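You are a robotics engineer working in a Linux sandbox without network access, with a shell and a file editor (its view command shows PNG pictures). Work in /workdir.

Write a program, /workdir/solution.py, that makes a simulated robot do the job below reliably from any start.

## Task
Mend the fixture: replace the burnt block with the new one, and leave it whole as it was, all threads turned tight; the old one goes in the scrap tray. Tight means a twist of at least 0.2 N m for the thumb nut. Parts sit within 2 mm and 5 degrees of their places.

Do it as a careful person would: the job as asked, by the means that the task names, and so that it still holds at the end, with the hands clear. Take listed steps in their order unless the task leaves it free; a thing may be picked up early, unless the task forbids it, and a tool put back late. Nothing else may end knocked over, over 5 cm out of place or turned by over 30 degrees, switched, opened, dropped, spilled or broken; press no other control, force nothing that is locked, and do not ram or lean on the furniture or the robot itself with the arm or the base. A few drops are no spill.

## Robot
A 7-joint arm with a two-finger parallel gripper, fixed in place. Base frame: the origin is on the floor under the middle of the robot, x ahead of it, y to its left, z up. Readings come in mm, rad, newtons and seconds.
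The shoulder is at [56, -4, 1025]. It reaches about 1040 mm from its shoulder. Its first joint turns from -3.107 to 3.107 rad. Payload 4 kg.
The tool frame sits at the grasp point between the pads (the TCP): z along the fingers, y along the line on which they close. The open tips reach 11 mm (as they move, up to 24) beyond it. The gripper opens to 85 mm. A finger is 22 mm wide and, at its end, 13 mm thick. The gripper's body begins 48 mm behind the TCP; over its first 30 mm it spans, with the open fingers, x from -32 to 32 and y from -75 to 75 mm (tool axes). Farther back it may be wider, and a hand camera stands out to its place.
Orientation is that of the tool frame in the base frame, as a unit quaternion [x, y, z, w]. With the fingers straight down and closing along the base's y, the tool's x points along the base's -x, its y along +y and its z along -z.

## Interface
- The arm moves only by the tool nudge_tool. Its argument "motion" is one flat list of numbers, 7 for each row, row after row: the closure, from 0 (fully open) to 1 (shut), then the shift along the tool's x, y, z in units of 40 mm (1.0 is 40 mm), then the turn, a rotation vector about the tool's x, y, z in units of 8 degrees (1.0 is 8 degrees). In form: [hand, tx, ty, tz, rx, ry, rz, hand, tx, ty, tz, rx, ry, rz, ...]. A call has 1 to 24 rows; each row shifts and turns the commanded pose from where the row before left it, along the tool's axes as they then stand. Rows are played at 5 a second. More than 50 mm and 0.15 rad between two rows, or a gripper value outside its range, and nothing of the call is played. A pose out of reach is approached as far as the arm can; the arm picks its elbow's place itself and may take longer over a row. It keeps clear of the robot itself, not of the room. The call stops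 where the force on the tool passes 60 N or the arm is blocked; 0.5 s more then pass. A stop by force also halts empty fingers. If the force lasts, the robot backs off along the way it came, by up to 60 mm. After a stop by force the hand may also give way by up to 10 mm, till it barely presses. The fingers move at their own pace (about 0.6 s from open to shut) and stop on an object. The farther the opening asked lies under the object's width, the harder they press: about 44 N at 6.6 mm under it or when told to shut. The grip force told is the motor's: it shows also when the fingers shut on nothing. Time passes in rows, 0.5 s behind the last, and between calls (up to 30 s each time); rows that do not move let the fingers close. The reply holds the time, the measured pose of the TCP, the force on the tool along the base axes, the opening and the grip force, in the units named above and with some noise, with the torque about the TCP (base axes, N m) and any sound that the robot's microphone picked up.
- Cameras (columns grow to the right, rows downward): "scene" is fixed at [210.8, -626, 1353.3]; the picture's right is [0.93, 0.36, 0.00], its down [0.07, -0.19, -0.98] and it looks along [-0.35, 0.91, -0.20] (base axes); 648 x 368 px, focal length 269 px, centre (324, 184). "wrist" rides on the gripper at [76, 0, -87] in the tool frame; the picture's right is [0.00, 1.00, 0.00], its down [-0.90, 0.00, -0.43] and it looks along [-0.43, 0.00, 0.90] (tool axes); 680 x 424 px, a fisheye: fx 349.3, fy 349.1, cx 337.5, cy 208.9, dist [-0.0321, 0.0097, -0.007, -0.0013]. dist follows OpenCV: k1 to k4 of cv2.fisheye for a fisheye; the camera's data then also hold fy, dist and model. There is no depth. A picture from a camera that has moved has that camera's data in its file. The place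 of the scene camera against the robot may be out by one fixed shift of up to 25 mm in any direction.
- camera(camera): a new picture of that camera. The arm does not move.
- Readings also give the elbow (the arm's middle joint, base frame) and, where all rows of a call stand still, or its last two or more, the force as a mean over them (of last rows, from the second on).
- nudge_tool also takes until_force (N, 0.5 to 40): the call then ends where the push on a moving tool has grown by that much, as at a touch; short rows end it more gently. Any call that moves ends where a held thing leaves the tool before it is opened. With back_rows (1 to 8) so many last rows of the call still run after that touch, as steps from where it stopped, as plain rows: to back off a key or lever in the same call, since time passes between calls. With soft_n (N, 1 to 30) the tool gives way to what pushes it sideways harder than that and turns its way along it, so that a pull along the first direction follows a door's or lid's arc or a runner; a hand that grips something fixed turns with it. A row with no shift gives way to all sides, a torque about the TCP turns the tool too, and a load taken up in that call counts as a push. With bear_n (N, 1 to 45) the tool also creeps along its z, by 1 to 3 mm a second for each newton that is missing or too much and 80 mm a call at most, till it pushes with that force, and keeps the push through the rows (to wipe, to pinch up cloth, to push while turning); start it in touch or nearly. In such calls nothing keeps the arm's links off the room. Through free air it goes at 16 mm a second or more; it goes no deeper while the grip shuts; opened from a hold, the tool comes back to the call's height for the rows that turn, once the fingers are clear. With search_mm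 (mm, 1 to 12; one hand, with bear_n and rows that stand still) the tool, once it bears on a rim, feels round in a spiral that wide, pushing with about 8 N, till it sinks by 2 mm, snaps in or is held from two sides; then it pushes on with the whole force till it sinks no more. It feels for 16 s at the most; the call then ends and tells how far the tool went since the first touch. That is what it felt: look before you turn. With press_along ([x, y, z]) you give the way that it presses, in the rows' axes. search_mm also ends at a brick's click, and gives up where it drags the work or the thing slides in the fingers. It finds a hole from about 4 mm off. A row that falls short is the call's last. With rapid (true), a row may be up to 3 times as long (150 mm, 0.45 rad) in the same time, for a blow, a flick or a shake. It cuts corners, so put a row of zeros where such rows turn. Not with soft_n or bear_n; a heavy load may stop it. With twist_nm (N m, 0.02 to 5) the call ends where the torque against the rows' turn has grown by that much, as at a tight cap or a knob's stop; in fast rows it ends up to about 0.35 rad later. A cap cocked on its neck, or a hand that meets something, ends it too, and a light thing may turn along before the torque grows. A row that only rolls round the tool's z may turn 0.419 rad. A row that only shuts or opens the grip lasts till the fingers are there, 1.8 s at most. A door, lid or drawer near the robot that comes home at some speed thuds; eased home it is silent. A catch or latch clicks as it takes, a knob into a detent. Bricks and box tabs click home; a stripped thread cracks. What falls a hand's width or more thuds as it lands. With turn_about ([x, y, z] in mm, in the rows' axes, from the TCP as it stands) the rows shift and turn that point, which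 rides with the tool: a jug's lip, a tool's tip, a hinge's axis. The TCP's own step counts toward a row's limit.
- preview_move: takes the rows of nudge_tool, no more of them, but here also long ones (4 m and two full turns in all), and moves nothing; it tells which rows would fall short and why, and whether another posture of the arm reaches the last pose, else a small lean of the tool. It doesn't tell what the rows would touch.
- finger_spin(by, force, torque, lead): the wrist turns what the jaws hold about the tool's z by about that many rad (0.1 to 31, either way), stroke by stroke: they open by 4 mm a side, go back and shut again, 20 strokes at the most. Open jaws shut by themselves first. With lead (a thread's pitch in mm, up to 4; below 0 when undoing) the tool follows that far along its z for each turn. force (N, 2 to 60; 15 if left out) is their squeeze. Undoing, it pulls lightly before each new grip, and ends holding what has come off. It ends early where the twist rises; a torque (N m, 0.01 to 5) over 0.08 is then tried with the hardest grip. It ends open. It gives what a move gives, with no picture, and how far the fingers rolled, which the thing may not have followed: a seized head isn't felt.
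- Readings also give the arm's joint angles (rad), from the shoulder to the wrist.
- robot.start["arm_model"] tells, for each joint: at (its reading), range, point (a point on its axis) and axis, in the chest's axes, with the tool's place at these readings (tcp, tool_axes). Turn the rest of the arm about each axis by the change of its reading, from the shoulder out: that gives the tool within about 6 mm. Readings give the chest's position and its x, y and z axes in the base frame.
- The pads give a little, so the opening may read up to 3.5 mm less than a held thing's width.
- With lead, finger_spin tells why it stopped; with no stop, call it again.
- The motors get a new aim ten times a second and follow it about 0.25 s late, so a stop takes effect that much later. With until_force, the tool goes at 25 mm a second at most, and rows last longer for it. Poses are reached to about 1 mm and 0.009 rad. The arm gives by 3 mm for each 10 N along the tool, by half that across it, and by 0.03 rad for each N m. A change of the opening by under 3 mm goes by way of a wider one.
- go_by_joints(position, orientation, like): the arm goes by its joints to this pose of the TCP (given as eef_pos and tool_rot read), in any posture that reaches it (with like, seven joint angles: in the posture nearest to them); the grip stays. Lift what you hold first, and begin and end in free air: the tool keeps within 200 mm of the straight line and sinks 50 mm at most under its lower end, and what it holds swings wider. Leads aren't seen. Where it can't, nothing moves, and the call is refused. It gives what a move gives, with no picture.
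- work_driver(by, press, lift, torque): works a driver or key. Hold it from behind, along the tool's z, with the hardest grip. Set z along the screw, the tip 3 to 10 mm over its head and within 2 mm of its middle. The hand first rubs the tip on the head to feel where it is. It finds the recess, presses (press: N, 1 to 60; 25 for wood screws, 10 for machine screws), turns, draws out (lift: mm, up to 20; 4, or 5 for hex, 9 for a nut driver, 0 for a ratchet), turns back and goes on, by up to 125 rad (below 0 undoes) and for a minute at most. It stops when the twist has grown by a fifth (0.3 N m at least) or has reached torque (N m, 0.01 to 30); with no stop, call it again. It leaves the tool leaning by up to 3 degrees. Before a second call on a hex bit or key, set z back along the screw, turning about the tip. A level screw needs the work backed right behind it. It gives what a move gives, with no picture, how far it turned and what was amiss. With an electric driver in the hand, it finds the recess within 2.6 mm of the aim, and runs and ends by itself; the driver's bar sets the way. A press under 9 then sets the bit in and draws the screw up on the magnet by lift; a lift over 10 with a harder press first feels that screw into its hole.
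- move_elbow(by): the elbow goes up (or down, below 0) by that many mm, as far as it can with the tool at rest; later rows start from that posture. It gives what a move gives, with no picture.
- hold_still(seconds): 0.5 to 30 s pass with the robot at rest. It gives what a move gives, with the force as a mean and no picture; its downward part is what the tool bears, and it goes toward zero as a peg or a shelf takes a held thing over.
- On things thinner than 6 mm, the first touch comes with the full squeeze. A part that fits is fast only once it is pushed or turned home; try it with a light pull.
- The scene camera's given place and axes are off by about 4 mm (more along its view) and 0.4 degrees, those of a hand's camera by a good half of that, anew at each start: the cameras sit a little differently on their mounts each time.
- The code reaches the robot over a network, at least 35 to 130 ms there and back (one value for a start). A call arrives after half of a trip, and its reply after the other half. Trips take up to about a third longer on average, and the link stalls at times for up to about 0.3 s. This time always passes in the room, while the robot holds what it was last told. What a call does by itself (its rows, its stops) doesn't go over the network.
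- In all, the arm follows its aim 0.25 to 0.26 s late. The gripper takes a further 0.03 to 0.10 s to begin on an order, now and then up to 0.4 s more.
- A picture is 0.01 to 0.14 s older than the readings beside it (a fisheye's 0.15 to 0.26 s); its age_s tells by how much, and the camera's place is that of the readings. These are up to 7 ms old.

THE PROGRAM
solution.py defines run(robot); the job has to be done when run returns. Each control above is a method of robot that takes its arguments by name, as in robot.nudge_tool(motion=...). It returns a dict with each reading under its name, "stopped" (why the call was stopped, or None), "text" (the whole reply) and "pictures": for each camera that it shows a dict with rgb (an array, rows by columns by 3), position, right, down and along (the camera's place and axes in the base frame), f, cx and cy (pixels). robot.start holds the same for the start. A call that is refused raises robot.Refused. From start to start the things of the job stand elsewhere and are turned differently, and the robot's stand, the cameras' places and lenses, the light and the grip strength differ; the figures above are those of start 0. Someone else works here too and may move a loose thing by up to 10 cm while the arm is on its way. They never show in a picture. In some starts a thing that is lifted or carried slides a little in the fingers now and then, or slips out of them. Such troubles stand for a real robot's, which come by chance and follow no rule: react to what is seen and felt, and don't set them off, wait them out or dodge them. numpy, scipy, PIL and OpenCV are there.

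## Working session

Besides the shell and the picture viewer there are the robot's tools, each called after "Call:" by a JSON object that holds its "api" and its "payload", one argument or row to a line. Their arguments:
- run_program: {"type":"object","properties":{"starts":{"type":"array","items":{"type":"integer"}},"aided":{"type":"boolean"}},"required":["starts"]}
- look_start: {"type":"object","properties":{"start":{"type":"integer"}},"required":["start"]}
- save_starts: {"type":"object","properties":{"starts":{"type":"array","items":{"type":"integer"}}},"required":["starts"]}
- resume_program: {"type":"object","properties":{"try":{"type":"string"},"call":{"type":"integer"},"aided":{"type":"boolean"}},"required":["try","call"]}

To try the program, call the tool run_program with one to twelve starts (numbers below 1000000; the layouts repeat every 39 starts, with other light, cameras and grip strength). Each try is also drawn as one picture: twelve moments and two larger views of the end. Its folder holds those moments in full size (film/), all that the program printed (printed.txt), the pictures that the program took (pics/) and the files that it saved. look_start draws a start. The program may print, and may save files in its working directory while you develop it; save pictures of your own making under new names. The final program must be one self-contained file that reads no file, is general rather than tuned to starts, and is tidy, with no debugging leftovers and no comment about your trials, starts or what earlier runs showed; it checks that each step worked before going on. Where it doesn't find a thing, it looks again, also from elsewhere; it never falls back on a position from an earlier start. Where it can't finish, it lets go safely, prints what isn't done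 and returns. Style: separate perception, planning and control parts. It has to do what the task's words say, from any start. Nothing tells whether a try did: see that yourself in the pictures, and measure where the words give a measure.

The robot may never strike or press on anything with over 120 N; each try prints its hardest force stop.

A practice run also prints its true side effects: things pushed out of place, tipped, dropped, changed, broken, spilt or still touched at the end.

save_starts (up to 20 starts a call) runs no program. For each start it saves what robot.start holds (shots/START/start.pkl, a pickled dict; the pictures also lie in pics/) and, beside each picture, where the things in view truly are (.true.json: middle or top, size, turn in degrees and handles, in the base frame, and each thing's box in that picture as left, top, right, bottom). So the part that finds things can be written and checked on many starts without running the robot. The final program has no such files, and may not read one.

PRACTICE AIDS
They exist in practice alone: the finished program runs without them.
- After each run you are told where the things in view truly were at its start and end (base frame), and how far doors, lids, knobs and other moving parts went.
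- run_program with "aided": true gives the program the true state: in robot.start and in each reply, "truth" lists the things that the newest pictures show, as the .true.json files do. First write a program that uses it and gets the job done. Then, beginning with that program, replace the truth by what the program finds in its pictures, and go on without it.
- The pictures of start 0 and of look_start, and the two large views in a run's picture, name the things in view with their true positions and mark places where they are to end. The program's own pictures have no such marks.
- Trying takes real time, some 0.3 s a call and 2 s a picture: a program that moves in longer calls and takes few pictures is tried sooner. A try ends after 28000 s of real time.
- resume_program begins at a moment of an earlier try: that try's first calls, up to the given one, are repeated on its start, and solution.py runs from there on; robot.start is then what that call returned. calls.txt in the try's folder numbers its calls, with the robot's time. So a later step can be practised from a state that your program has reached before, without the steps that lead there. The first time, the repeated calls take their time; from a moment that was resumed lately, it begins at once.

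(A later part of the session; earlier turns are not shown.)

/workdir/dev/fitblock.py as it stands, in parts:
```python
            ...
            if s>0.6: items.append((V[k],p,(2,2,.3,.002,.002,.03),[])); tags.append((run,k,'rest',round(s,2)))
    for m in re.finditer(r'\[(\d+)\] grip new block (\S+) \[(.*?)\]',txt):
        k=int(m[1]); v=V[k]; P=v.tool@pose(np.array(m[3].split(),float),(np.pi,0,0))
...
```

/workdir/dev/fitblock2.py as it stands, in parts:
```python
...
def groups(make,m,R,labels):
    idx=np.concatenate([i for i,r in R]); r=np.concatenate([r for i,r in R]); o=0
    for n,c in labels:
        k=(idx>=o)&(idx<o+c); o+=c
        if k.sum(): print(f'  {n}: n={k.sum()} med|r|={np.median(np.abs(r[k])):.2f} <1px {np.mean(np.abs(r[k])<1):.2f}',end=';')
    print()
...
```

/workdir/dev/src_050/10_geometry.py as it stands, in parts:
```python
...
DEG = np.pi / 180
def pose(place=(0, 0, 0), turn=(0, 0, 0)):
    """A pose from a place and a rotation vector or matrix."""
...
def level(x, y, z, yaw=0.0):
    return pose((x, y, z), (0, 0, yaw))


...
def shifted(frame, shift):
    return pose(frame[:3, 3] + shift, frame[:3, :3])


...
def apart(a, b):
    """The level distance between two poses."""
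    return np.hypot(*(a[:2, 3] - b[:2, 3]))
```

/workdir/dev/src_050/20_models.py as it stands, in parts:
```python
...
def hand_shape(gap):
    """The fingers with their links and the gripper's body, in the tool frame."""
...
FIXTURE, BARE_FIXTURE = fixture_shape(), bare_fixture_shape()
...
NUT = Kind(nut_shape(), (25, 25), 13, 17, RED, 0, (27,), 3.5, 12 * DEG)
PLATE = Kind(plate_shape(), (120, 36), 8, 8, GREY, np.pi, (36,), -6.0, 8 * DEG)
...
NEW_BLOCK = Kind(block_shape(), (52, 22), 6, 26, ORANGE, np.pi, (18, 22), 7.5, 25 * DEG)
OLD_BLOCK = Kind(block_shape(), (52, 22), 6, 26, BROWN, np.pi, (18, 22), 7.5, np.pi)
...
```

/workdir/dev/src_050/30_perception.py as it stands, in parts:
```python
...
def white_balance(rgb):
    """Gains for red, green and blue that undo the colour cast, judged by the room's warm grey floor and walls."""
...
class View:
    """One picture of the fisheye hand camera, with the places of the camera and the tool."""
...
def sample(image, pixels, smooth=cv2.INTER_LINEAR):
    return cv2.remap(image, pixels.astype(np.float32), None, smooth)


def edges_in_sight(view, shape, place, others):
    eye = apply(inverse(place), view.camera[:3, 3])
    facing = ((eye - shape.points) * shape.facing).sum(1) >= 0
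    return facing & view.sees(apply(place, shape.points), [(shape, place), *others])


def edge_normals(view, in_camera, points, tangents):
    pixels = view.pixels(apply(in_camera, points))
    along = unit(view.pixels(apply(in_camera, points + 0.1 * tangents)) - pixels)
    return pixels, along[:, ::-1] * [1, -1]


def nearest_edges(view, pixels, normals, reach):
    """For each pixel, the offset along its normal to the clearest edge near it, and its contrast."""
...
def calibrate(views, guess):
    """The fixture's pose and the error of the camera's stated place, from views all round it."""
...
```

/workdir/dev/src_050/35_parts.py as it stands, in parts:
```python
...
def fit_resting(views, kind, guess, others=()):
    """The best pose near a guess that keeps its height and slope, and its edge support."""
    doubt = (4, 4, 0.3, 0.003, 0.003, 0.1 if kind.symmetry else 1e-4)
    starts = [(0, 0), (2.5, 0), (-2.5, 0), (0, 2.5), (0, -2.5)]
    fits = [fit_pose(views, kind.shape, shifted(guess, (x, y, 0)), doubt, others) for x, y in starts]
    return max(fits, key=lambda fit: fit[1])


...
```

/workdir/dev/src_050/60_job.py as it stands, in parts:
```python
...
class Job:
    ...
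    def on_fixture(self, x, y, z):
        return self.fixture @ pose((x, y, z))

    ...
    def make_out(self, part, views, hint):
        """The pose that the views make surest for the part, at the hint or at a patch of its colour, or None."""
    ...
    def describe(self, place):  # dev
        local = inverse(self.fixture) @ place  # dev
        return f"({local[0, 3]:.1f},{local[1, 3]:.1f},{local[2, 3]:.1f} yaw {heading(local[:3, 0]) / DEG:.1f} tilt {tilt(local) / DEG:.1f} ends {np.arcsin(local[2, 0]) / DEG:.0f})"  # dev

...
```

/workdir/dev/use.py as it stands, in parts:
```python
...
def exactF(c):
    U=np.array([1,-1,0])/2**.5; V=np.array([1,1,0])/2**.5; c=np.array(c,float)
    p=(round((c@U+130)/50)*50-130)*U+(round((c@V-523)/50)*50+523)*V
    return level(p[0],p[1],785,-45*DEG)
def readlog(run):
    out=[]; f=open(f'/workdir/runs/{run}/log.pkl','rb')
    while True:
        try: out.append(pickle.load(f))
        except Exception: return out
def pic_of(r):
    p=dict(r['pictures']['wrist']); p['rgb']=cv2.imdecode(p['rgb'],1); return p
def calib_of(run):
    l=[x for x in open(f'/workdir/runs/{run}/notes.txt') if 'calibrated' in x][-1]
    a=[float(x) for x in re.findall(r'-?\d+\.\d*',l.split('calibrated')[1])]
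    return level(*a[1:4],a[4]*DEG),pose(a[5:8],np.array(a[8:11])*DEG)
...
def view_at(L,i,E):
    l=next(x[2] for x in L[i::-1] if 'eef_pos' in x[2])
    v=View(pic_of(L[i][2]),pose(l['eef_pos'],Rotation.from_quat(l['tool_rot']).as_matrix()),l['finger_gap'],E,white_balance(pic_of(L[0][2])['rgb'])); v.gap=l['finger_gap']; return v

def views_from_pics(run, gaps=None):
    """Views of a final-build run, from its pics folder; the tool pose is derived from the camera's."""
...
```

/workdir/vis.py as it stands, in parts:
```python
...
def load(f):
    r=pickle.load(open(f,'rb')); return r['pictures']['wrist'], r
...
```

View /workdir/runs/050_start482400/film.png

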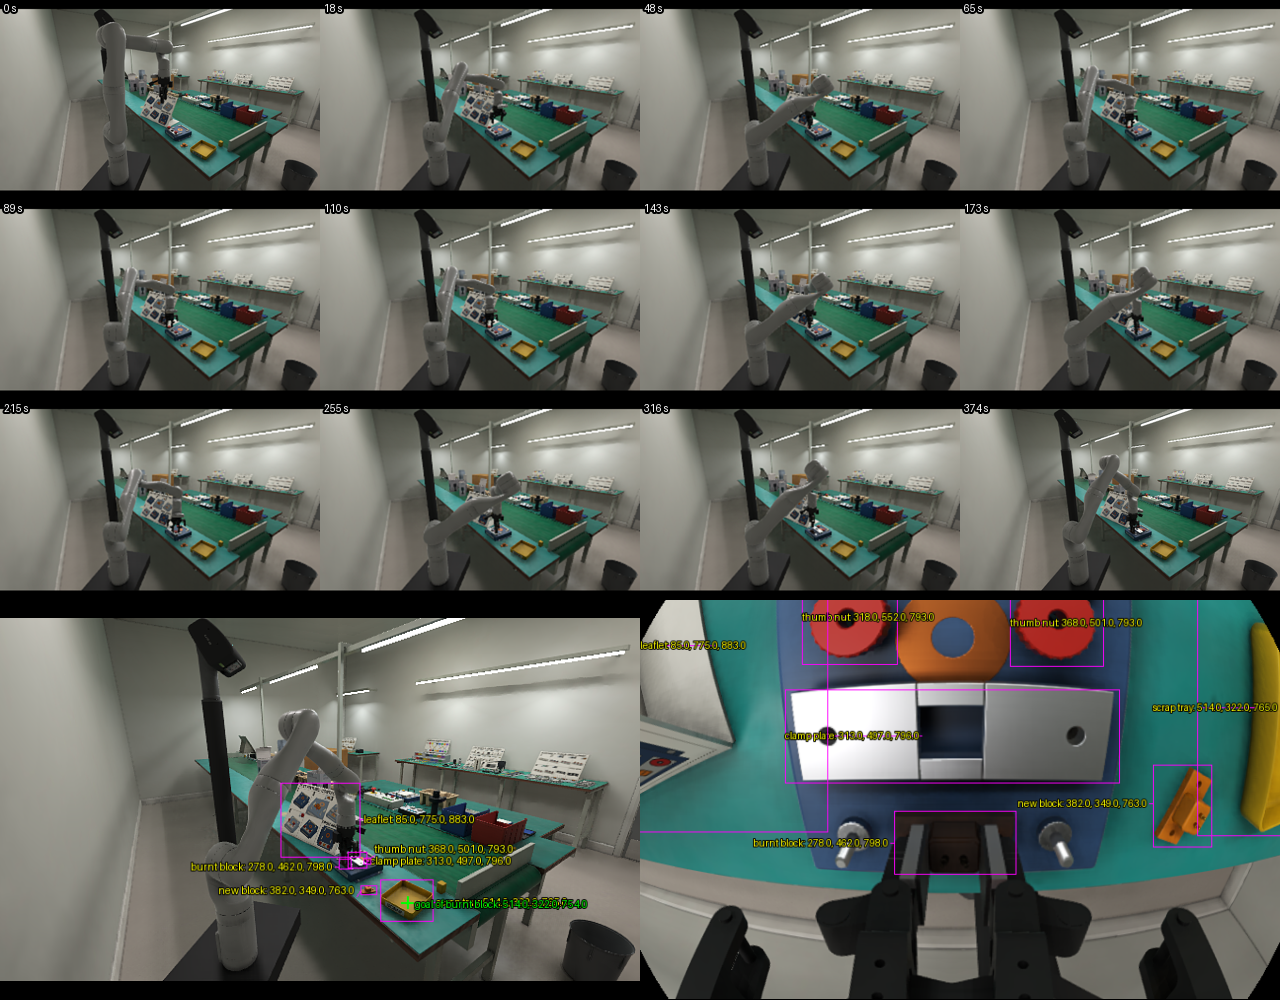

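```bash
cd /workdir && cat dev/harness.py | head -80; cat dev/casts.py | head -50; cat dev/last_look.py; ls runs | sed 's/_start.*//' | sort | uniq -c | tr '\n' ' '; ls shots | wc -l; nproc
```

```text
# ---- development harness
import pickle as _pickle
_LOG = None
def note(*a):
    def f(x):
        if isinstance(x, np.ndarray): return np.array2string(x, precision=2, suppress_small=True)
        if isinstance(x, float): return f"{x:.2f}"
        return str(x).replace("\n", " | ").split("| joint angles")[0] if isinstance(x, str) else str(x)
    if _LOG: print(f"[{_LOG.n}]", *map(f, a), file=_LOG.txt, flush=True)
class _Tap:
    def __init__(s, robot):
        s.r = robot; s.start = robot.start; s.Refused = robot.Refused; s.n = 0
        s.txt = open("notes.txt", "w"); s.f = open("log.pkl", "wb"); s.keep("start", {}, robot.start)
    def keep(s, name, k, r):
        r = dict(r)
        if r.get("pictures"):
            r["pictures"] = {c: {**p, "rgb": cv2.imencode(".png", p["rgb"])[1]} for c, p in r["pictures"].items()}
        _pickle.dump((name, k, r), s.f); s.f.flush()
    def __getattr__(s, name):
        def call(**k):
            r = getattr(s.r, name)(**k); s.n += 1; s.keep(name, k, r)
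            odd = [x for x in r if x not in _USUAL and not x.startswith("stopped in")]
            if odd: note("KEYS", {x: r[x] for x in odd})
            if r.get("stopped") and "as much as was asked" not in r["stopped"] and "amount asked" not in r["stopped"]: note("STOPPED", r["stopped"])
            return r
        return call
_USUAL = {'stops so far','stopped','text','t','eef_pos','tool_rot','wrist_force','mean force','moment','finger_gap','grip_force','joint angles','elbow',"joints allow a turn about the tool's z of",'chest position','chest axes','truth','pictures','taken'}
_run = run
def run(robot):
    global _LOG
    _LOG = _Tap(robot)
    _run(_LOG)
exec(open('/workdir/dev/use.py').read())
import os
rows=[]
for s in sorted(int(d) for d in os.listdir('/workdir/shots') if d.isdigit()):
    S=pickle.load(open(f'/workdir/shots/{s}/start.pkl','rb'))
    T=json.load(open(f'/workdir/shots/{s}/pics/000_wrist.true.json'))['things']
    try: T2=json.load(open(f'/workdir/shots/{s}/pics/000_scene.true.json'))['things']
    except Exception: T2=[]
    v=View(S['pictures']['wrist'],pose(S['eef_pos'],Rotation.from_quat(S['tool_rot']).as_matrix()),S['finger_gap'],np.eye(4))
    R=Reach(S)
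    d=dict(s=s,az=R.outward(np.array(S['eef_pos']))/DEG,z=S['eef_pos'][2],ez=S['elbow'][2])
    allT=T+T2
    pl=[t for t in allT if t['name']=='clamp plate']
    if pl:
        c=np.array(pl[0]['centre']); d['faz']=R.outward(c)/DEG; d['fr']=np.hypot(*(c-R.shoulder)[:2])
    def med(points,things=()):
        ok=v.sees(points,things)
        if ok.mean()<0.5: return None
        px=v.project(points[ok]); h=sample(v.hsv,px[None],cv2.INTER_NEAREST)[0]; h[:,0]=(h[:,0]+60)%360-60
        return np.median(h,0)
    if pl:
        F=exactF(pl[0]['centre'][:2]+[0])  if False else level(*pl[0]['centre'][:2],785,-45*DEG)
        d['deck']=med(apply(F,circle(RING,34,24)[0]))
        d['plate']=med(apply(F,np.array([(x,y,13.8) for x in (-26,-22,-18,18,22,26) for y in (-8,0,8)])))
        d['ring']=med(apply(F,circle(RING,15,16)[0]))
        d['nut']=med(apply(F,np.vstack([circle((x,0,30),8,12)[0] for x in (-46,46)])))
    for t in allT:
        if t['name']=='new block' and 'nb' not in d:
            P=level(*t['centre'][:2],750,t['yaw']*DEG)
            d['nb']=med(apply(P,np.array([(x,y,19) for x in (-8,0,8) for y in (-4,0,4)])))
        if t['name']=='scrap tray' and 'tray' not in d:
            P=level(*t['top'][:2],750,t['yaw']*DEG)
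            d['tray']=med(apply(P,np.array([(x,y,4) for x in range(-40,41,10) for y in range(-40,41,10)])))
    teal=v.mask(TEAL)>0
    d['teal']=np.median(v.hsv[teal],0) if teal.sum()>3000 else None
    g=cv2.cvtColor(v.rgb,cv2.COLOR_RGB2GRAY); hp=g-cv2.GaussianBlur(g,(0,0),1.5)
    d['noise']=float(np.median(np.abs(hp))); d['sharp']=float(np.percentile(np.abs(hp),99.5)); d['mean']=float(g.mean())
    rows.append(d)
pickle.dump(rows,open('/tmp/casts.pkl','wb'))
for key in ('deck','plate','ring','nut','nb','tray','teal'):
    A=[(r['s'],*r[key]) for r in rows if r.get(key) is not None]; A=np.array(A)
    print(key,len(A))
    for j,n in ((1,'hue'),(2,'sat'),(3,'val')):
        o=np.argsort(A[:,j]); print('   ',n,' '.join(f'{A[i,j]:.2f}({A[i,0]:.0f})' for i in o[:5]),'| med %.2f |'%np.median(A[:,j]),' '.join(f'{A[i,j]:.2f}({A[i,0]:.0f})' for i in o[-5:]))
for key in ('az','z','ez','faz','fr','noise','sharp','mean'):
    A=np.array([(r['s'],r[key]) for r in rows if key in r]); o=np.argsort(A[:,1])
    print(key,' '.join(f'{A[i,1]:.1f}({A[i,0]:.0f})' for i in o[:6]),'| med %.1f |'%np.median(A[:,1]),' '.join(f'{A[i,1]:.1f}({A[i,0]:.0f})' for i in o[-6:]))
exec(open('/workdir/dev/use.py').read())
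def note(*a): pass
KIND={'clamp plate':PLATE,'burnt block':OLD_BLOCK,'new block':NEW_BLOCK,'left thumb nut':NUT,'right thumb nut':NUT}
def parse(s,F):
    x,y,z,yaw=[float(a) for a in re.match(r'\((.*),(.*),(.*) yaw (\S+)',s).groups()]
    return F@level(x,y,z,yaw*DEG)
out=[]; rng=np.random.default_rng(0)
for d in sorted(glob.glob('/workdir/runs/04[3457]_*')):
    run=d.split('/')[-1]; N=open(d+'/notes.txt').read().split('\n')
    if not any('calibrated' in l for l in N): continue
    F,E=calib_of(run); L=readlog(run)
    for k,l in enumerate(N):
        m=re.match(r'\[(\d+)\] pick (.*?) \(',l)
        if not m: continue
        name=m.group(2); p=N[k-1]
        if '] spot '+name not in p: print('?',run,p[:80]); continue
        i=int(p[1:p.index(']')]); v=view_at(L,i,E); kind=KIND[name]
        ok='is not between' not in N[k+1]
        if 'as expected' in p:
            sup=float(p.split('as expected')[1].split()[0]); pl=parse(p[p.index('('):],F)
        else:
            a=re.findall(r"\(([\d.]+), '(\([^']*)'\)",p.replace('np.float64',''))
            if not a: a=re.findall(r"\(\(?([\d.]+)\)?, '(\([^']*)'\)",p.replace('np.float64',''))
            sup=float(a[0][0]); pl=parse(a[0][1],F)
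        mask=likeness(v,kind,F); others=[(BARE_FIXTURE,F)]
        cov=colour_cover([v],[mask],kind,pl,others)
        out.append((name,sup,cov,ok,run,i))
pickle.dump(out,open('/tmp/last.pkl','wb'))
for name in KIND:
    a=np.array([o[1:3] for o in out if o[0]==name and o[3]])
    print(name,len(a),'support',np.percentile(a[:,0],[0,2,10,50]),'cover',np.percentile(a[:,1],[0,2,10,50]))
print([o for o in out if not o[3] or o[1]<0.78])
      1 003       1 004       1 005       1 006       1 007       1 008       1 009      12 010       3 011       4 012       6 013       1 014       3 015       2 016      12 017       5 018       6 019       6 020       6 021      12 022       2 023       1 024       8 025       8 026       6 027       4 028       2 029       2 030      10 031       1 032      12 041      12 042      12 043      12 044      12 045      12 046      12 047      12 048      12 049      12 050 199
2
```

```bash
cd /workdir && cat > /tmp/t2.py <<'EOF'
exec(open('/workdir/dev/use.py').read())
V=views_from_pics('050_start482400',{205:29,201:45}); ks=list(V)
F,E,s=calibrate([V[k] for k in ks[4:10]],exactF((278,462,0)))
for v in V.values(): v.camera=v.stated@E
L=readlog('049_start16')
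class R: 
    start=dict(L[0][2]); start['pictures']={'wrist':pic_of(L[0][2])}
J=Job(R); J.fixture=F
for side,nut in J.nuts.items(): nut.place=J.on_fixture(side*36,90,0)
J.plate.place=J.on_fixture(0,50,7); J.old_block.place=F
J.new_block.place=level(382,349,750,0); J.tray.place=level(514,322,750,-45*DEG)
vs=[V[k] for k in (210,213,216,220)]
for dx in (0,0.3,-0.3,0.6):
    p=J.make_out(J.old_block,vs,shifted(F,(dx,dx/2,0)))
    print('->',J.describe(p))
EOF
python3 /tmp/t2.py
```

```text
examined burnt block (0.0,0.0,0.0 yaw -0.0 tilt 0.0 ends 0) (-0.2,-0.2,0.4 yaw -0.3 tilt 0.7 ends 1) 0.3317286541014436
examined burnt block (-18.0,-0.4,0.0 yaw -179.9 tilt 0.0 ends 0) (-0.3,-0.2,-0.1 yaw 179.6 tilt 7.7 ends -0) 0.3394397641207717
examined burnt block (18.0,-0.3,0.0 yaw -179.9 tilt 0.0 ends 0) (-0.2,-0.2,0.4 yaw -0.3 tilt 0.5 ends 0) 0.3336093048288553
examined burnt block (68.0,-81.9,-35.0 yaw -179.9 tilt 0.0 ends 0) (74.4,-69.3,-23.0 yaw -171.8 tilt 85.2 ends -43) 0.0
-> (-0.3,-0.2,-0.1 yaw 179.6 tilt 7.7 ends -0)
examined burnt block (0.1,0.3,0.0 yaw -0.0 tilt 0.0 ends 0) (-0.2,-0.2,0.1 yaw -0.1 tilt 4.0 ends 1) 0.33998600223826436
examined burnt block (17.1,-1.1,0.0 yaw -179.9 tilt 0.0 ends 0) (-0.3,-0.2,-0.1 yaw -0.2 tilt 5.3 ends 1) 0.34869814316478076
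examined burnt block (-19.0,1.0,0.0 yaw -179.9 tilt 0.0 ends 0) (-0.2,-0.0,-0.2 yaw 179.6 tilt 3.7 ends -0) 0.32968047597800815
examined burnt block (68.1,-81.6,-35.0 yaw -179.9 tilt 0.0 ends 0) (71.4,-69.2,-23.5 yaw -173.6 tilt 85.9 ends -42) 0.0
-> (-0.3,-0.2,-0.1 yaw -0.2 tilt 5.3 ends 1)
examined burnt block (-0.1,-0.3,0.0 yaw -0.0 tilt 0.0 ends 0) (-0.2,-0.2,0.1 yaw -0.3 tilt 2.3 ends 1) 0.335022782464844
examined burnt block (-18.1,-0.7,0.0 yaw -179.9 tilt 0.0 ends 0) (-0.3,0.1,-0.8 yaw 179.0 tilt 3.8 ends -3) 0.33319571174668816
examined burnt block (17.9,-0.6,0.0 yaw -179.9 tilt 0.0 ends 0) (-0.4,0.2,-0.6 yaw -0.9 tilt 3.2 ends 2) 0.3391348825789658
examined burnt block (67.9,-82.2,-35.0 yaw -179.9 tilt 0.0 ends 0) (71.7,-69.7,-25.3 yaw -170.7 tilt 85.0 ends -45) 0.0
-> (-0.4,0.2,-0.6 yaw -0.9 tilt 3.2 ends 2)
examined burnt block (0.2,0.6,0.0 yaw -0.0 tilt 0.0 ends 0) (-0.4,-0.2,-0.2 yaw -0.2 tilt 6.4 ends 1) 0.36635097250360255
examined burnt block (17.2,-0.8,0.0 yaw -179.9 tilt 0.0 ends 0) (-0.1,-0.2,0.5 yaw -0.2 tilt 0.9 ends 1) 0.3335397642879475
examined burnt block (-18.9,-0.8,0.0 yaw -179.9 tilt 0.0 ends 0) (-0.3,-0.2,-0.1 yaw -0.2 tilt 5.4 ends 0) 0.34945674842733404
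examined burnt block (68.2,-81.3,-35.0 yaw -179.9 tilt 0.0 ends 0) (71.8,-69.7,-25.4 yaw -170.8 tilt 85.0 ends -44) 0.0
-> (-0.4,-0.2,-0.2 yaw -0.2 tilt 6.4 ends 1)
```

```bash
cd /workdir && cat > dev/faint.py <<'EOF'
# collects (view, kind, pose, others) samples of the burnt block on its pins from dev logs
exec(open('/workdir/dev/use.py').read())
def note(*a): pass
S=[]
for d in sorted(glob.glob('/workdir/runs/04[1234579]_*')):
    run=d.split('/')[-1]; N=open(d+'/notes.txt').read().split('\n')
    if not any('calibrated' in l for l in N): continue
    F,E=calib_of(run); L=readlog(run)
    l=[x for x in N if '] spot burnt block' in x]
    if not l: continue
    i=int(l[0][1:l[0].index(']')]); v=view_at(L,i,E)
    # a view of the empty seat: first 'grip new block' shows the block in hand, so use the look before the plate is taken
    S.append((run,v,F))
V=views_from_pics('050_start482400',{205:29,201:45}); ks=list(V)
F,E,s=calibrate([V[k] for k in ks[4:10]],exactF((278,462,0)))
for v in V.values(): v.camera=v.stated@E
S.append(('050_start482400',V[205],F))
out=[]
for run,v,F in S:
    out.append((run,dict(rgb=v.rgb.astype(np.uint8),camera=v.camera,stated=v.stated,focal=v.focal,centre=v.centre,lens=v.lens,tool=v.tool,gap=getattr(v,'gap',29),hsv=v.hsv.astype(np.float16)),F))
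pickle.dump(out,open('/tmp/faint.pkl','wb')); print(len(out))
EOF
python3 dev/faint.py
cat > /tmp/t3.py <<'EOF'
exec(open('/workdir/dev/use.py').read())
def mk(d):
    v=View.__new__(View); v.__dict__.update(d); v.rgb=d['rgb'].astype(np.float32); v.hsv=d['hsv'].astype(np.float32); v.hand=hand_shape(d['gap']); return v
S=[(r,mk(d),F) for r,d,F in pickle.load(open('/tmp/faint.pkl','rb'))]
rows=[]
for run,v,F in S:
    others=[(BARE_FIXTURE,F),(PLATE.shape,F@pose((0,50,7)))]
    b=cv2.blur(v.rgb,(1,3)); sl=np.linalg.norm(b[:,1:]-b[:,:-1],axis=2)[40:300,150:530]; g=v.rgb.mean(2)[40:300,150:529+1]
    dark=(g<70)&(g>15); bright=(g>90)&(g<220)
    sup=[]
    for c in (7,5,4,3):
        EDGE_CONTRAST=c
        sup.append(fit_resting([v],OLD_BLOCK,F,others)[1])
    EDGE_CONTRAST=7
    rows.append((sup[0],run,np.median(sl),np.percentile(sl,99),np.median(sl[dark]),np.median(sl[bright]),g.mean(),*sup[1:]))
for r in sorted(rows)[:25]+sorted(rows)[-6:]: print('%.2f %-18s med %.2f p99 %.1f dark %.2f bright %.2f mean %.0f | %.2f %.2f %.2f'%r)
A=np.array([r[2:7] for r in rows]); print(np.percentile(A,[0,5,50,95,100],axis=0))
EOF
python3 /tmp/t3.py
```

```text
72
0.35 049_start16        med 1.25 p99 33.4 dark 1.25 bright 1.20 mean 47 | 0.62 0.74 0.85
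0.40 043_start16        med 1.25 p99 34.2 dark 1.25 bright 1.20 mean 49 | 0.67 0.77 0.85
0.44 050_start482400    med 1.41 p99 41.9 dark 1.56 bright 1.37 mean 68 | 0.71 0.82 0.90
0.45 044_start2044      med 1.41 p99 50.5 dark 1.56 bright 1.63 mean 68 | 0.67 0.79 0.84
0.48 041_start2005      med 1.45 p99 49.1 dark 1.80 bright 1.25 mean 78 | 0.77 0.86 0.91
0.59 045_start2138      med 1.53 p99 55.3 dark 1.80 bright 1.45 mean 77 | 0.80 0.89 0.93
0.66 044_start4         med 1.25 p99 45.5 dark 1.41 bright 1.11 mean 62 | 0.85 0.89 0.88
0.66 041_start2057      med 1.45 p99 54.3 dark 1.80 bright 1.25 mean 85 | 0.80 0.84 0.85
0.68 044_start15        med 1.63 p99 65.3 dark 2.00 bright 1.37 mean 92 | 0.82 0.84 0.84
0.69 043_start2045      med 1.53 p99 60.3 dark 1.80 bright 1.37 mean 82 | 0.83 0.88 0.91
0.71 041_start2040      med 1.41 p99 57.5 dark 1.63 bright 1.25 mean 72 | 0.87 0.90 0.91
0.71 043_start2148      med 1.63 p99 77.4 dark 1.89 bright 1.56 mean 76 | 0.80 0.86 0.91
0.72 043_start2114      med 1.56 p99 52.6 dark 1.94 bright 1.37 mean 90 | 0.86 0.91 0.93
0.73 049_start2020      med 1.56 p99 60.8 dark 1.80 bright 1.37 mean 82 | 0.85 0.88 0.89
0.73 047_start2020      med 1.49 p99 59.7 dark 1.80 bright 1.37 mean 78 | 0.85 0.88 0.89
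0.74 041_start2138      med 1.56 p99 57.2 dark 1.80 bright 1.25 mean 81 | 0.86 0.92 0.94
0.74 045_start2132      med 1.49 p99 55.8 dark 1.80 bright 1.25 mean 80 | 0.86 0.89 0.90
0.74 043_start0         med 1.63 p99 62.0 dark 1.94 bright 1.45 mean 88 | 0.84 0.86 0.87
0.75 044_start2020      med 1.53 p99 59.9 dark 1.80 bright 1.37 mean 81 | 0.88 0.91 0.92
0.76 047_start2139      med 1.45 p99 56.8 dark 1.70 bright 1.56 mean 74 | 0.90 0.95 0.96
0.76 049_start881506    med 1.53 p99 60.3 dark 1.73 bright 1.56 mean 75 | 0.88 0.93 0.94
0.76 045_start2136      med 1.53 p99 55.4 dark 1.94 bright 1.25 mean 83 | 0.88 0.93 0.96
0.76 041_start1005      med 1.56 p99 46.8 dark 1.91 bright 1.25 mean 85 | 0.89 0.93 0.96
0.77 049_start193855    med 1.53 p99 61.4 dark 1.80 bright 1.37 mean 81 | 0.89 0.93 0.95
0.77 041_start2067      med 1.56 p99 64.6 dark 1.94 bright 1.37 mean 97 | 0.89 0.92 0.94
0.90 047_start2134      med 1.63 p99 74.3 dark 2.05 bright 1.41 mean 90 | 0.93 0.93 0.94
0.90 045_start2133      med 1.49 p99 80.3 dark 1.94 bright 1.37 mean 97 | 0.94 0.95 0.96
0.91 045_start2130      med 1.56 p99 87.8 dark 1.80 bright 1.53 mean 97 | 0.94 0.95 0.95
0.91 047_start2058      med 1.56 p99 74.3 dark 1.97 bright 1.49 mean 101 | 0.92 0.92 0.92
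0.91 045_start2134      med 1.56 p99 81.1 dark 1.80 bright 1.41 mean 91 | 0.92 0.93 0.93
0.92 044_start2123      med 1.70 p99 69.4 dark 2.08 bright 1.49 mean 104 | 0.96 0.97 0.97
[[  1.25  33.38   1.25   1.11  46.85]
 [  1.41  46.2    1.53   1.2   67.93]
 [  1.56  64.14   1.94   1.37  90.83]
 [  1.73  82.44   2.36   1.56 108.09]
 [  1.8   93.94   2.62   1.63 119.9 ]]
```

```bash
cd /workdir && for r in 049_start16 043_start16 044_start2044 041_start2005; do echo == $r; grep -A12 'STEP put the burnt' runs/$r/notes.txt | cut -c1-200; done
```

```text
== 049_start16
[161] STEP put the burnt block in the scrap tray 305.40
[164] spot burnt block [(0.35, '(0.1,-0.1,-0.1 yaw -0.2 tilt 0.0 ends -0)'), (0.06, '(-78.6,-86.9,-35.0 yaw 134.2 tilt 0.0 ends 0)'), (0.35, '(0.1,-0.1,-0.1 yaw 179.8 tilt 0.0 ends 0)')]
[179] spot left thumb nut [(0.77, '(-36.1,90.5,0.1 yaw -79.7 tilt 0.0 ends -0)'), (0.76, '(-36.1,90.7,0.0 yaw 44.7 tilt 0.0 ends 0)')]
[179] spot left thumb nut [(0.75, '(-36.0,91.0,0.2 yaw -79.7 tilt 0.0 ends -0)'), (0.78, '(-36.0,91.0,0.0 yaw 44.7 tilt 0.0 ends 0)')]
[179] spot left thumb nut as expected 0.87 (-35.6,90.6,0.2 yaw -79.7 tilt 0.0 ends 0)
[179] spot left thumb nut [(0.74, '(-36.1,90.6,0.1 yaw -79.7 tilt 0.0 ends -0)')]
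[179] spot right thumb nut [(0.53, '(35.6,88.2,0.1 yaw -89.7 tilt 0.0 ends -0)'), (0.51, '(35.7,88.2,-0.0 yaw 44.7 tilt 0.0 ends 0)')]
[179] spot right thumb nut [(0.66, '(35.2,90.7,0.1 yaw -89.7 tilt 0.0 ends -0)'), (0.67, '(35.3,90.7,-0.0 yaw 44.7 tilt 0.0 ends 0)')]
[179] spot right thumb nut as expected 0.95 (35.5,90.6,0.1 yaw -89.7 tilt 0.0 ends -0)
[179] spot right thumb nut as expected 0.84 (35.1,90.4,0.1 yaw -89.7 tilt 0.0 ends -0)
[179] examined burnt block (0.0,0.0,0.0 yaw 0.0 tilt 0.0 ends 0) (-0.1,-0.3,0.4 yaw 180.0 tilt 0.8 ends -0) 0.30
[179] examined burnt block (17.0,-1.5,-0.0 yaw 179.7 tilt 0.0 ends 0) (-0.1,-0.2,0.4 yaw -0.0 tilt 1.0 ends 1) 0.30
[179] examined burnt block (-19.1,0.8,0.0 yaw 179.7 tilt 0.0 ends 0) (-0.1,-0.3,0.4 yaw -0.0 tilt 0.6 ends 1) 0.30
== 043_start16
[156] STEP put the burnt block in the scrap tray 304.40
[160] spot burnt block [(0.4, '(0.4,-0.4,-0.1 yaw 0.1 tilt 0.0 ends -0)'), (0.09, '(-79.1,-85.6,-35.0 yaw 132.8 tilt 0.0 ends -0)'), (0.4, '(0.4,-0.4,-0.1 yaw -179.9 tilt 0.0 ends 0)')]
[174] spot left thumb nut as expected 0.80 (-35.9,89.8,0.3 yaw 129.9 tilt 0.0 ends -0)
[174] spot left thumb nut [(0.73, '(-36.2,90.1,0.3 yaw 129.9 tilt 0.0 ends -0)'), (0.75, '(-36.0,90.2,0.1 yaw 44.9 tilt 0.0 ends 0)')]
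[174] spot left thumb nut as expected 0.86 (-36.0,90.1,0.3 yaw 129.9 tilt 0.0 ends -0)
[174] spot left thumb nut [(0.7, '(-35.7,89.7,0.3 yaw 129.9 tilt 0.0 ends -0)')]
[174] spot right thumb nut [(0.54, '(36.5,88.1,0.0 yaw -90.2 tilt 0.0 ends -0)'), (0.54, '(36.6,88.0,-0.0 yaw 44.9 tilt 0.0 ends 0)')]
[174] spot right thumb nut [(0.64, '(35.4,90.1,0.0 yaw -90.2 tilt 0.0 ends -0)'), (0.63, '(35.5,90.1,-0.0 yaw 44.9 tilt 0.0 ends 0)')]
[174] spot right thumb nut as expected 0.91 (35.6,90.2,0.0 yaw -90.2 tilt 0.0 ends 0)
[174] spot right thumb nut as expected 0.84 (35.8,90.0,0.0 yaw -90.2 tilt 0.0 ends -0)
[174] examined burnt block (0.0,0.0,0.0 yaw 0.0 tilt 0.0 ends -0) (0.0,-0.4,0.1 yaw 0.0 tilt 0.1 ends 0) 0.30
[174] examined burnt block (-17.0,-1.4,0.0 yaw 179.9 tilt 0.0 ends 0) (0.0,-0.5,0.3 yaw -180.0 tilt 0.8 ends -0) 0.32
[174] examined burnt block (19.1,-1.5,-0.0 yaw 179.9 tilt 0.0 ends 0) (0.0,-0.4,0.2 yaw -0.0 tilt 0.7 ends -0) 0.31
== 044_start2044
[177] STEP put the burnt block in the scrap tray 314.00
[181] spot burnt block [(0.45, '(-0.2,-0.4,-0.1 yaw 0.1 tilt 0.0 ends -0)'), (0.07, '(-80.8,-91.5,-35.0 yaw 133.4 tilt 0.0 ends -0)'), (0.45, '(-0.2,-0.4,-0.1 yaw -179.9 tilt 0.0 ends 0)')]
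[196] spot left thumb nut [(0.56, '(-36.0,90.1,0.2 yaw 129.8 tilt 0.0 ends -0)'), (0.56, '(-36.0,90.3,-0.0 yaw 44.8 tilt 0.0 ends 0)')]
[196] spot left thumb nut as expected 0.86 (-36.1,90.4,0.2 yaw 129.8 tilt 0.0 ends -0)
[196] spot left thumb nut as expected 0.93 (-35.9,89.9,0.2 yaw 129.8 tilt 0.0 ends -0)
[196] spot left thumb nut [(0.69, '(-35.7,90.1,0.2 yaw 129.8 tilt 0.0 ends -0)')]
[196] spot right thumb nut [(0.0, '(35.9,89.8,0.0 yaw -90.0 tilt 0.0 ends 0)'), (0.0, '(35.9,90.5,0.0 yaw 44.8 tilt 0.0 ends -0)')]
[196] spot right thumb nut as expected 0.83 (35.7,90.3,0.0 yaw -90.0 tilt 0.0 ends 0)
[196] spot right thumb nut as expected 0.96 (36.0,89.9,-0.0 yaw -90.0 tilt 0.0 ends 0)
[196] spot right thumb nut as expected 0.86 (35.7,90.1,0.1 yaw -90.0 tilt 0.0 ends -0)
[196] examined burnt block (0.0,0.0,0.0 yaw 0.0 tilt 0.0 ends -0) (-0.1,-0.4,0.3 yaw -180.0 tilt 0.3 ends 0) 0.50
[196] examined burnt block (17.0,-1.5,-0.0 yaw 179.8 tilt 0.0 ends 0) (-0.1,-0.4,0.4 yaw 0.0 tilt 0.6 ends -0) 0.50
[196] examined burnt block (-19.1,0.8,0.0 yaw 179.8 tilt 0.0 ends 0) (-0.1,-0.4,0.3 yaw -179.9 tilt 0.3 ends 0) 0.50
== 041_start2005
[162] STEP put the burnt block in the scrap tray 300.90
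[166] spot burnt block [(0.48, '(0.4,0.0,-0.1 yaw -0.2 tilt 0.0 ends -0)'), (0.49, '(0.4,0.0,-0.1 yaw 179.8 tilt 0.0 ends 0)'), (0.19, '(-16.4,0.1,-0.0 yaw 179.6 tilt 0.0 ends 0)'), (0.19, '(18.4,-0.1
[182] spot left thumb nut as expected 0.79 (-32.8,88.2,0.1 yaw -99.8 tilt 0.0 ends -0)
[182] spot left thumb nut [(0.74, '(-32.5,89.0,0.1 yaw -99.8 tilt 0.0 ends -0)'), (0.73, '(-32.4,89.0,-0.0 yaw 44.9 tilt 0.0 ends 0)')]
[182] spot left thumb nut as expected 0.87 (-32.3,88.5,0.1 yaw -99.8 tilt 0.0 ends 0)
[182] spot left thumb nut [(0.67, '(-32.6,88.5,0.1 yaw -99.8 tilt 0.0 ends -0)')]
[182] spot right thumb nut [(0.0, '(36.2,90.0,0.1 yaw -90.1 tilt 0.0 ends -0)'), (0.0, '(36.2,92.9,-0.0 yaw 44.9 tilt 0.0 ends -0)')]
[182] spot right thumb nut [(0.76, '(35.9,90.0,0.1 yaw -90.1 tilt 0.0 ends -0)'), (0.75, '(36.0,90.0,-0.0 yaw 44.9 tilt 0.0 ends 0)')]
[182] spot right thumb nut as expected 0.97 (36.1,89.8,0.1 yaw -90.1 tilt 0.0 ends -0)
[182] spot right thumb nut as expected 0.83 (35.7,89.8,0.1 yaw -90.1 tilt 0.0 ends -0)
[182] examined burnt block (0.0,0.0,0.0 yaw 0.0 tilt 0.0 ends 0) (0.1,-0.4,0.2 yaw -179.8 tilt 0.6 ends -0) 0.40
[182] examined burnt block (-17.0,0.7,0.0 yaw 179.9 tilt 0.0 ends 0) (0.1,-0.4,0.2 yaw -179.8 tilt 0.6 ends -0) 0.40
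[182] examined burnt block (19.1,0.7,-0.0 yaw 179.9 tilt 0.0 ends 0) (0.1,-0.4,0.2 yaw -179.8 tilt 0.6 ends -0) 0.40
```

```bash
cd /workdir && cat > dev/samples.py <<'EOF'
# views in which a part was measured and then gripped: /tmp/samples.pkl
exec(open('/workdir/dev/use.py').read())
def note(*a): pass
def parse(s,F):
    x,y,z,yaw=[float(a) for a in re.match(r'\((.*?),(.*?),(.*?) yaw (\S+)',s).groups()]
    return F@level(x,y,z,yaw*DEG)
def pack(v,gap): return dict(rgb=v.rgb.astype(np.uint8),camera=v.camera,stated=v.stated,focal=v.focal,centre=v.centre,lens=v.lens,tool=v.tool,gap=gap)
out=[]
for d in sorted(glob.glob('/workdir/runs/04[1234579]_*')):
    run=d.split('/')[-1]; N=open(d+'/notes.txt').read().split('\n')
    if not any('calibrated' in l for l in N): continue
    F,E=calib_of(run); L=readlog(run); gains=white_balance(pic_of(L[0][2])['rgb'])
    first_old=True
    for k,l in enumerate(N):
        if '] spot burnt block' in l and first_old:
            first_old=False; i=int(l[1:l.index(']')]); v=view_at(L,i,E); out.append((run,i,'burnt block',pack(v,v.gap),gains,F,F)); continue
        m=re.match(r'\[(\d+)\] spot (.*?) as expected \S+ (\(.*)',l)
        if not m or m.group(2)=='burnt block': continue
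        i=int(m.group(1)); v=view_at(L,i,E)
        if sum(1 for o in out if o[0]==run and o[2]==m.group(2))>=2: continue
        out.append((run,i,m.group(2),pack(v,v.gap),gains,parse(m.group(3),F),F))
V=views_from_pics('050_start482400',{205:29,201:45}); ks=list(V)
F,E,s=calibrate([V[k] for k in ks[4:10]],exactF((278,462,0)))
for v in V.values(): v.camera=v.stated@E
out.append(('050_start482400',205,'burnt block',pack(V[205],29),np.ones(3,np.float32),F,F))
pickle.dump(out,open('/tmp/samples.pkl','wb')); print(len(out))
EOF
python3 dev/samples.py; ls -la /tmp/samples.pkl; free -g
```

```text
635
-rw-r--r-- 1 agent agent 549832870 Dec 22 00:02 /tmp/samples.pkl
               total        used        free      shared  buff/cache   available
Mem:               3           0           1           0           2           3
Swap:              0           0           0
```

```bash
cd /workdir && cat > dev/rules.py <<'EOF'
exec(open('/workdir/dev/use.py').read())
KIND={'clamp plate':PLATE,'burnt block':OLD_BLOCK,'new block':NEW_BLOCK,'left thumb nut':NUT,'right thumb nut':NUT}
def mk(d,gains,degrade=None):
    v=View.__new__(View); v.__dict__.update(d); v.rgb=d['rgb'].astype(np.float32); v.hand=hand_shape(d['gap'])
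    b=cv2.blur(v.rgb,(1,3)); v.p99=np.percentile(np.linalg.norm(b[:,1:]-b[:,:-1],axis=2)[40:300:2,150:530],99)
    v.light=cv2.GaussianBlur(v.rgb.max(2),(0,0),2)
    return v
RULE=None
def match_edges(view, shape, in_camera, reach, others):
    seen = edges_in_sight(view, shape, view.camera @ in_camera, others)
    if not seen.any():
        return np.zeros((0, 3)), np.zeros((0, 2)), np.zeros((0, 2)), np.zeros(0)
    pixels, normals = edge_normals(view, in_camera, shape.points[seen], shape.tangents[seen])
    offsets, contrast = nearest_edges(view, pixels, normals, reach)
    found=pixels + offsets[:, None] * normals
    weights = np.clip(contrast / RULE(view,found) - 1, 0, 1)
    return shape.points[seen], found, normals, weights
RULES={'7':lambda v,p:7,'4.5':lambda v,p:4.5,'p99':lambda v,p:np.clip(0.09*v.p99,3.3,7),
 'weber.07':lambda v,p:np.clip(0.07*sample(v.light,p[None])[0],3.3,7),
 'weber.05':lambda v,p:np.clip(0.05*sample(v.light,p[None])[0],3.0,7)}
S=pickle.load(open('/tmp/samples.pkl','rb')); part=int(sys.argv[1]); rng=np.random.default_rng(part); out=[]
for run,i,name,d,gains,pl,F in S[part::2]:
    v=mk(d,gains); kind=KIND[name]; others=[(BARE_FIXTURE,F)]
    wrong=[shifted(pl,(r*np.cos(a),r*np.sin(a),0))@level(0,0,0,y) for r,a,y in zip((10,rng.uniform(12,45)),rng.uniform(0,7,2),(0,rng.normal()*0.5))]
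    row={}
    for rn,RULE in RULES.items():
        p,s=fit_resting([v],kind,pl,others); neg=[]
        for w in wrong:
            q,t=fit_resting([v],kind,w,others)
            neg.append(t if apart(q,pl)>4 else np.nan)
        row[rn]=(s,apart(p,pl),*neg)
    out.append((run,i,name,row))
pickle.dump(out,open(f'/tmp/rules{part}.pkl','wb'))
EOF
(time (OMP_NUM_THREADS=1 python3 dev/rules.py 0 & OMP_NUM_THREADS=1 python3 dev/rules.py 1; wait)) 2>&1 | tail -5
cat > dev/rules_show.py <<'EOF'
import pickle,numpy as np
np.set_printoptions(precision=2,suppress=True)
O=pickle.load(open('/tmp/rules0.pkl','rb'))+pickle.load(open('/tmp/rules1.pkl','rb'))
for name in ('burnt block','new block','clamp plate','thumb nut'):
    rows=[o[3] for o in O if name in o[2]]; print(name,len(rows))
    for rn in rows[0]:
        A=np.array([r[rn] for r in rows])
        print('  %-9s'%rn,'true',np.percentile(A[:,0],[0,3,10,50]),'shift',np.percentile(A[:,1],[50,100]),'wrong near',np.nanpercentile(A[:,2],[50,90,100]),'wrong far',np.nanpercentile(A[:,3],[50,90,100]))
EOF
python3 dev/rules_show.py
```

```text
real	3m2.604s
user	5m58.942s
sys	0m0.750s
burnt block 72
  7         true [0.35 0.44 0.66 0.82] shift [0.48 0.98] wrong near [0.23 0.41 0.49] wrong far [0.11 0.23 0.47]
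  4.5       true [0.67 0.73 0.83 0.91] shift [0.45 0.97] wrong near [0.32 0.46 0.53] wrong far [0.18 0.31 0.55]
  p99       true [0.71 0.77 0.81 0.88] shift [0.46 0.97] wrong near [0.28 0.45 0.5 ] wrong far [0.14 0.29 0.47]
  weber.07  true [0.82 0.83 0.89 0.93] shift [0.45 0.97] wrong near [0.33 0.5  0.55] wrong far [0.17 0.28 0.55]
  weber.05  true [0.84 0.85 0.88 0.93] shift [0.45 0.96] wrong near [0.35 0.5  0.56] wrong far [0.21 0.3  0.54]
new block 141
  7         true [0.8  0.85 0.88 0.94] shift [0.05 0.16] wrong near [0.32 0.53 0.61] wrong far [0.12 0.32 0.52]
  4.5       true [0.81 0.86 0.89 0.95] shift [0.05 0.14] wrong near [0.35 0.55 0.63] wrong far [0.15 0.29 0.51]
  p99       true [0.81 0.86 0.89 0.95] shift [0.05 0.14] wrong near [0.36 0.57 0.65] wrong far [0.16 0.29 0.51]
  weber.07  true [0.8  0.85 0.88 0.94] shift [0.05 0.16] wrong near [0.32 0.53 0.61] wrong far [0.14 0.31 0.52]
  weber.05  true [0.8  0.86 0.88 0.94] shift [0.05 0.16] wrong near [0.33 0.54 0.61] wrong far [0.15 0.3  0.52]
clamp plate 142
  7         true [0.77 0.8  0.81 0.85] shift [0.05 1.13] wrong near [0.3  0.56 0.6 ] wrong far [0.11 0.2  0.55]
  4.5       true [0.77 0.8  0.83 0.86] shift [0.05 1.13] wrong near [0.34 0.59 0.65] wrong far [0.14 0.21 0.39]
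  p99       true [0.78 0.8  0.83 0.86] shift [0.05 1.13] wrong near [0.33 0.59 0.64] wrong far [0.14 0.22 0.39]
  weber.07  true [0.78 0.8  0.83 0.85] shift [0.05 1.13] wrong near [0.31 0.57 0.62] wrong far [0.13 0.21 0.54]
  weber.05  true [0.78 0.8  0.83 0.86] shift [0.05 1.13] wrong near [0.33 0.58 0.63] wrong far [0.14 0.22 0.4 ]
thumb nut 280
  7         true [0.   0.8  0.83 0.91] shift [0.06 0.75] wrong near [0.19 0.27 0.61] wrong far [0.18 0.26 0.41]
  4.5       true [0.   0.81 0.84 0.92] shift [0.06 0.75] wrong near [0.21 0.31 0.61] wrong far [0.21 0.3  0.42]
  p99       true [0.   0.81 0.84 0.92] shift [0.06 0.75] wrong near [0.21 0.3  0.63] wrong far [0.2  0.3  0.45]
  weber.07  true [0.   0.81 0.85 0.93] shift [0.07 0.75] wrong near [0.2  0.3  0.61] wrong far [0.19 0.28 0.41]
  weber.05  true [0.   0.81 0.85 0.93] shift [0.07 0.75] wrong near [0.21 0.3  0.64] wrong far [0.2  0.3  0.41]
```

```bash
cd /workdir && ls dev/*.py | tr '\n' ' '; cat dev/edit.py; cat dev/p_inject.py; grep -n "EDGE_CONTRAST" src/*.py
```

```text
dev/base.py dev/calib.py dev/calib2.py dev/calib3.py dev/calib4.py dev/cases.py dev/casts.py dev/contact.py dev/edit.py dev/eval_cases.py dev/events.py dev/faint.py dev/fitblock.py dev/fitblock2.py dev/harness.py dev/last_look.py dev/lib0.py dev/lying_test.py dev/make_cases.py dev/p1.py dev/p2.py dev/p3.py dev/p4.py dev/p5.py dev/p6.py dev/p7.py dev/p_drop.py dev/p_drop_block.py dev/p_drop_plate.py dev/p_first.py dev/p_inject.py dev/p_leaflet.py dev/p_mast.py dev/p_moved.py dev/p_slide.py dev/p_tight.py dev/p_tight2.py dev/p_tight3.py dev/p_tight4.py dev/rules.py dev/rules_show.py dev/samples.py dev/show_eval.py dev/solution_017.py dev/solution_022.py dev/solution_final_046.py dev/solution_final_050.py dev/t_fix.py dev/track.py dev/track_pics.py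 dev/truth_end.py dev/use.py dev/wb.py def sub(f,a,b,n=1):
    f='/workdir/src/'+f; s=open(f).read(); assert s.count(a)>=1,(f,a); open(f,'w').write(s.replace(a,b) if n==0 else s.replace(a,b,n))
def between(f,a,b,new):
    f='/workdir/src/'+f; s=open(f).read(); i=s.index(a); j=s.index(b,i+1) if b else len(s); open(f,'w').write(s[:i]+new+s[j:])

# whole job, with parts let go at a random moment of a carry
ODDS = {"thumb nut": 0.3, "clamp plate": 0.5, "burnt block": 0.5, "new block": 0.6}
_job_run = _run
def _run(robot):
    rng = np.random.default_rng(int(abs(robot.start["eef_pos"][0] * 10 + robot.start["eef_pos"][1] * 1000)) + 7)
    plan = {"at": None, "count": {}}
    take, play = Job.take, Arm.play
    def new_take(self, part, grip):
        take(self, part, grip)
        n = plan["count"].get(part.name, 0)
        odds = next(v for k, v in ODDS.items() if k in part.name)
        plan["at"] = None
        if n < 1 and rng.random() < odds:
            plan["at"] = rng.uniform(8, 110 if "block" not in part.name else 220); plan["part"] = part; plan["job"] = self
    def new_play(self, rows, **options):
        if plan["at"] is None or self.load is None:
            return play(self, rows, **options)
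        for k, row in enumerate(rows):
            plan["at"] -= 40 * np.linalg.norm(row[1:4])
            if plan["at"] < 0:
                plan["at"] = None; part = plan["part"]; plan["count"][part.name] = 1
                if k: play(self, rows[:k], **options)
                note("DROP", part.name, plan["job"].describe(self.tool @ plan["job"].grip))
                c, load, self.load = self.closure, self.load, None
                self.set_gap(self.gap + 7); self.pause()
                self.load = load
                raise Stopped("probe drop")
        return play(self, rows, **options)
    Job.take, Arm.play = new_take, new_play
    _job_run(robot)
src/30_perception.py:6:EDGE_CONTRAST = 7.0
src/30_perception.py:118:    weights = np.clip(contrast / EDGE_CONTRAST - 1, 0, 1)
src/35_parts.py:94:    strength = (across ** 2 + down ** 2).sum(2, keepdims=True) + (2 * EDGE_CONTRAST) ** 2
```

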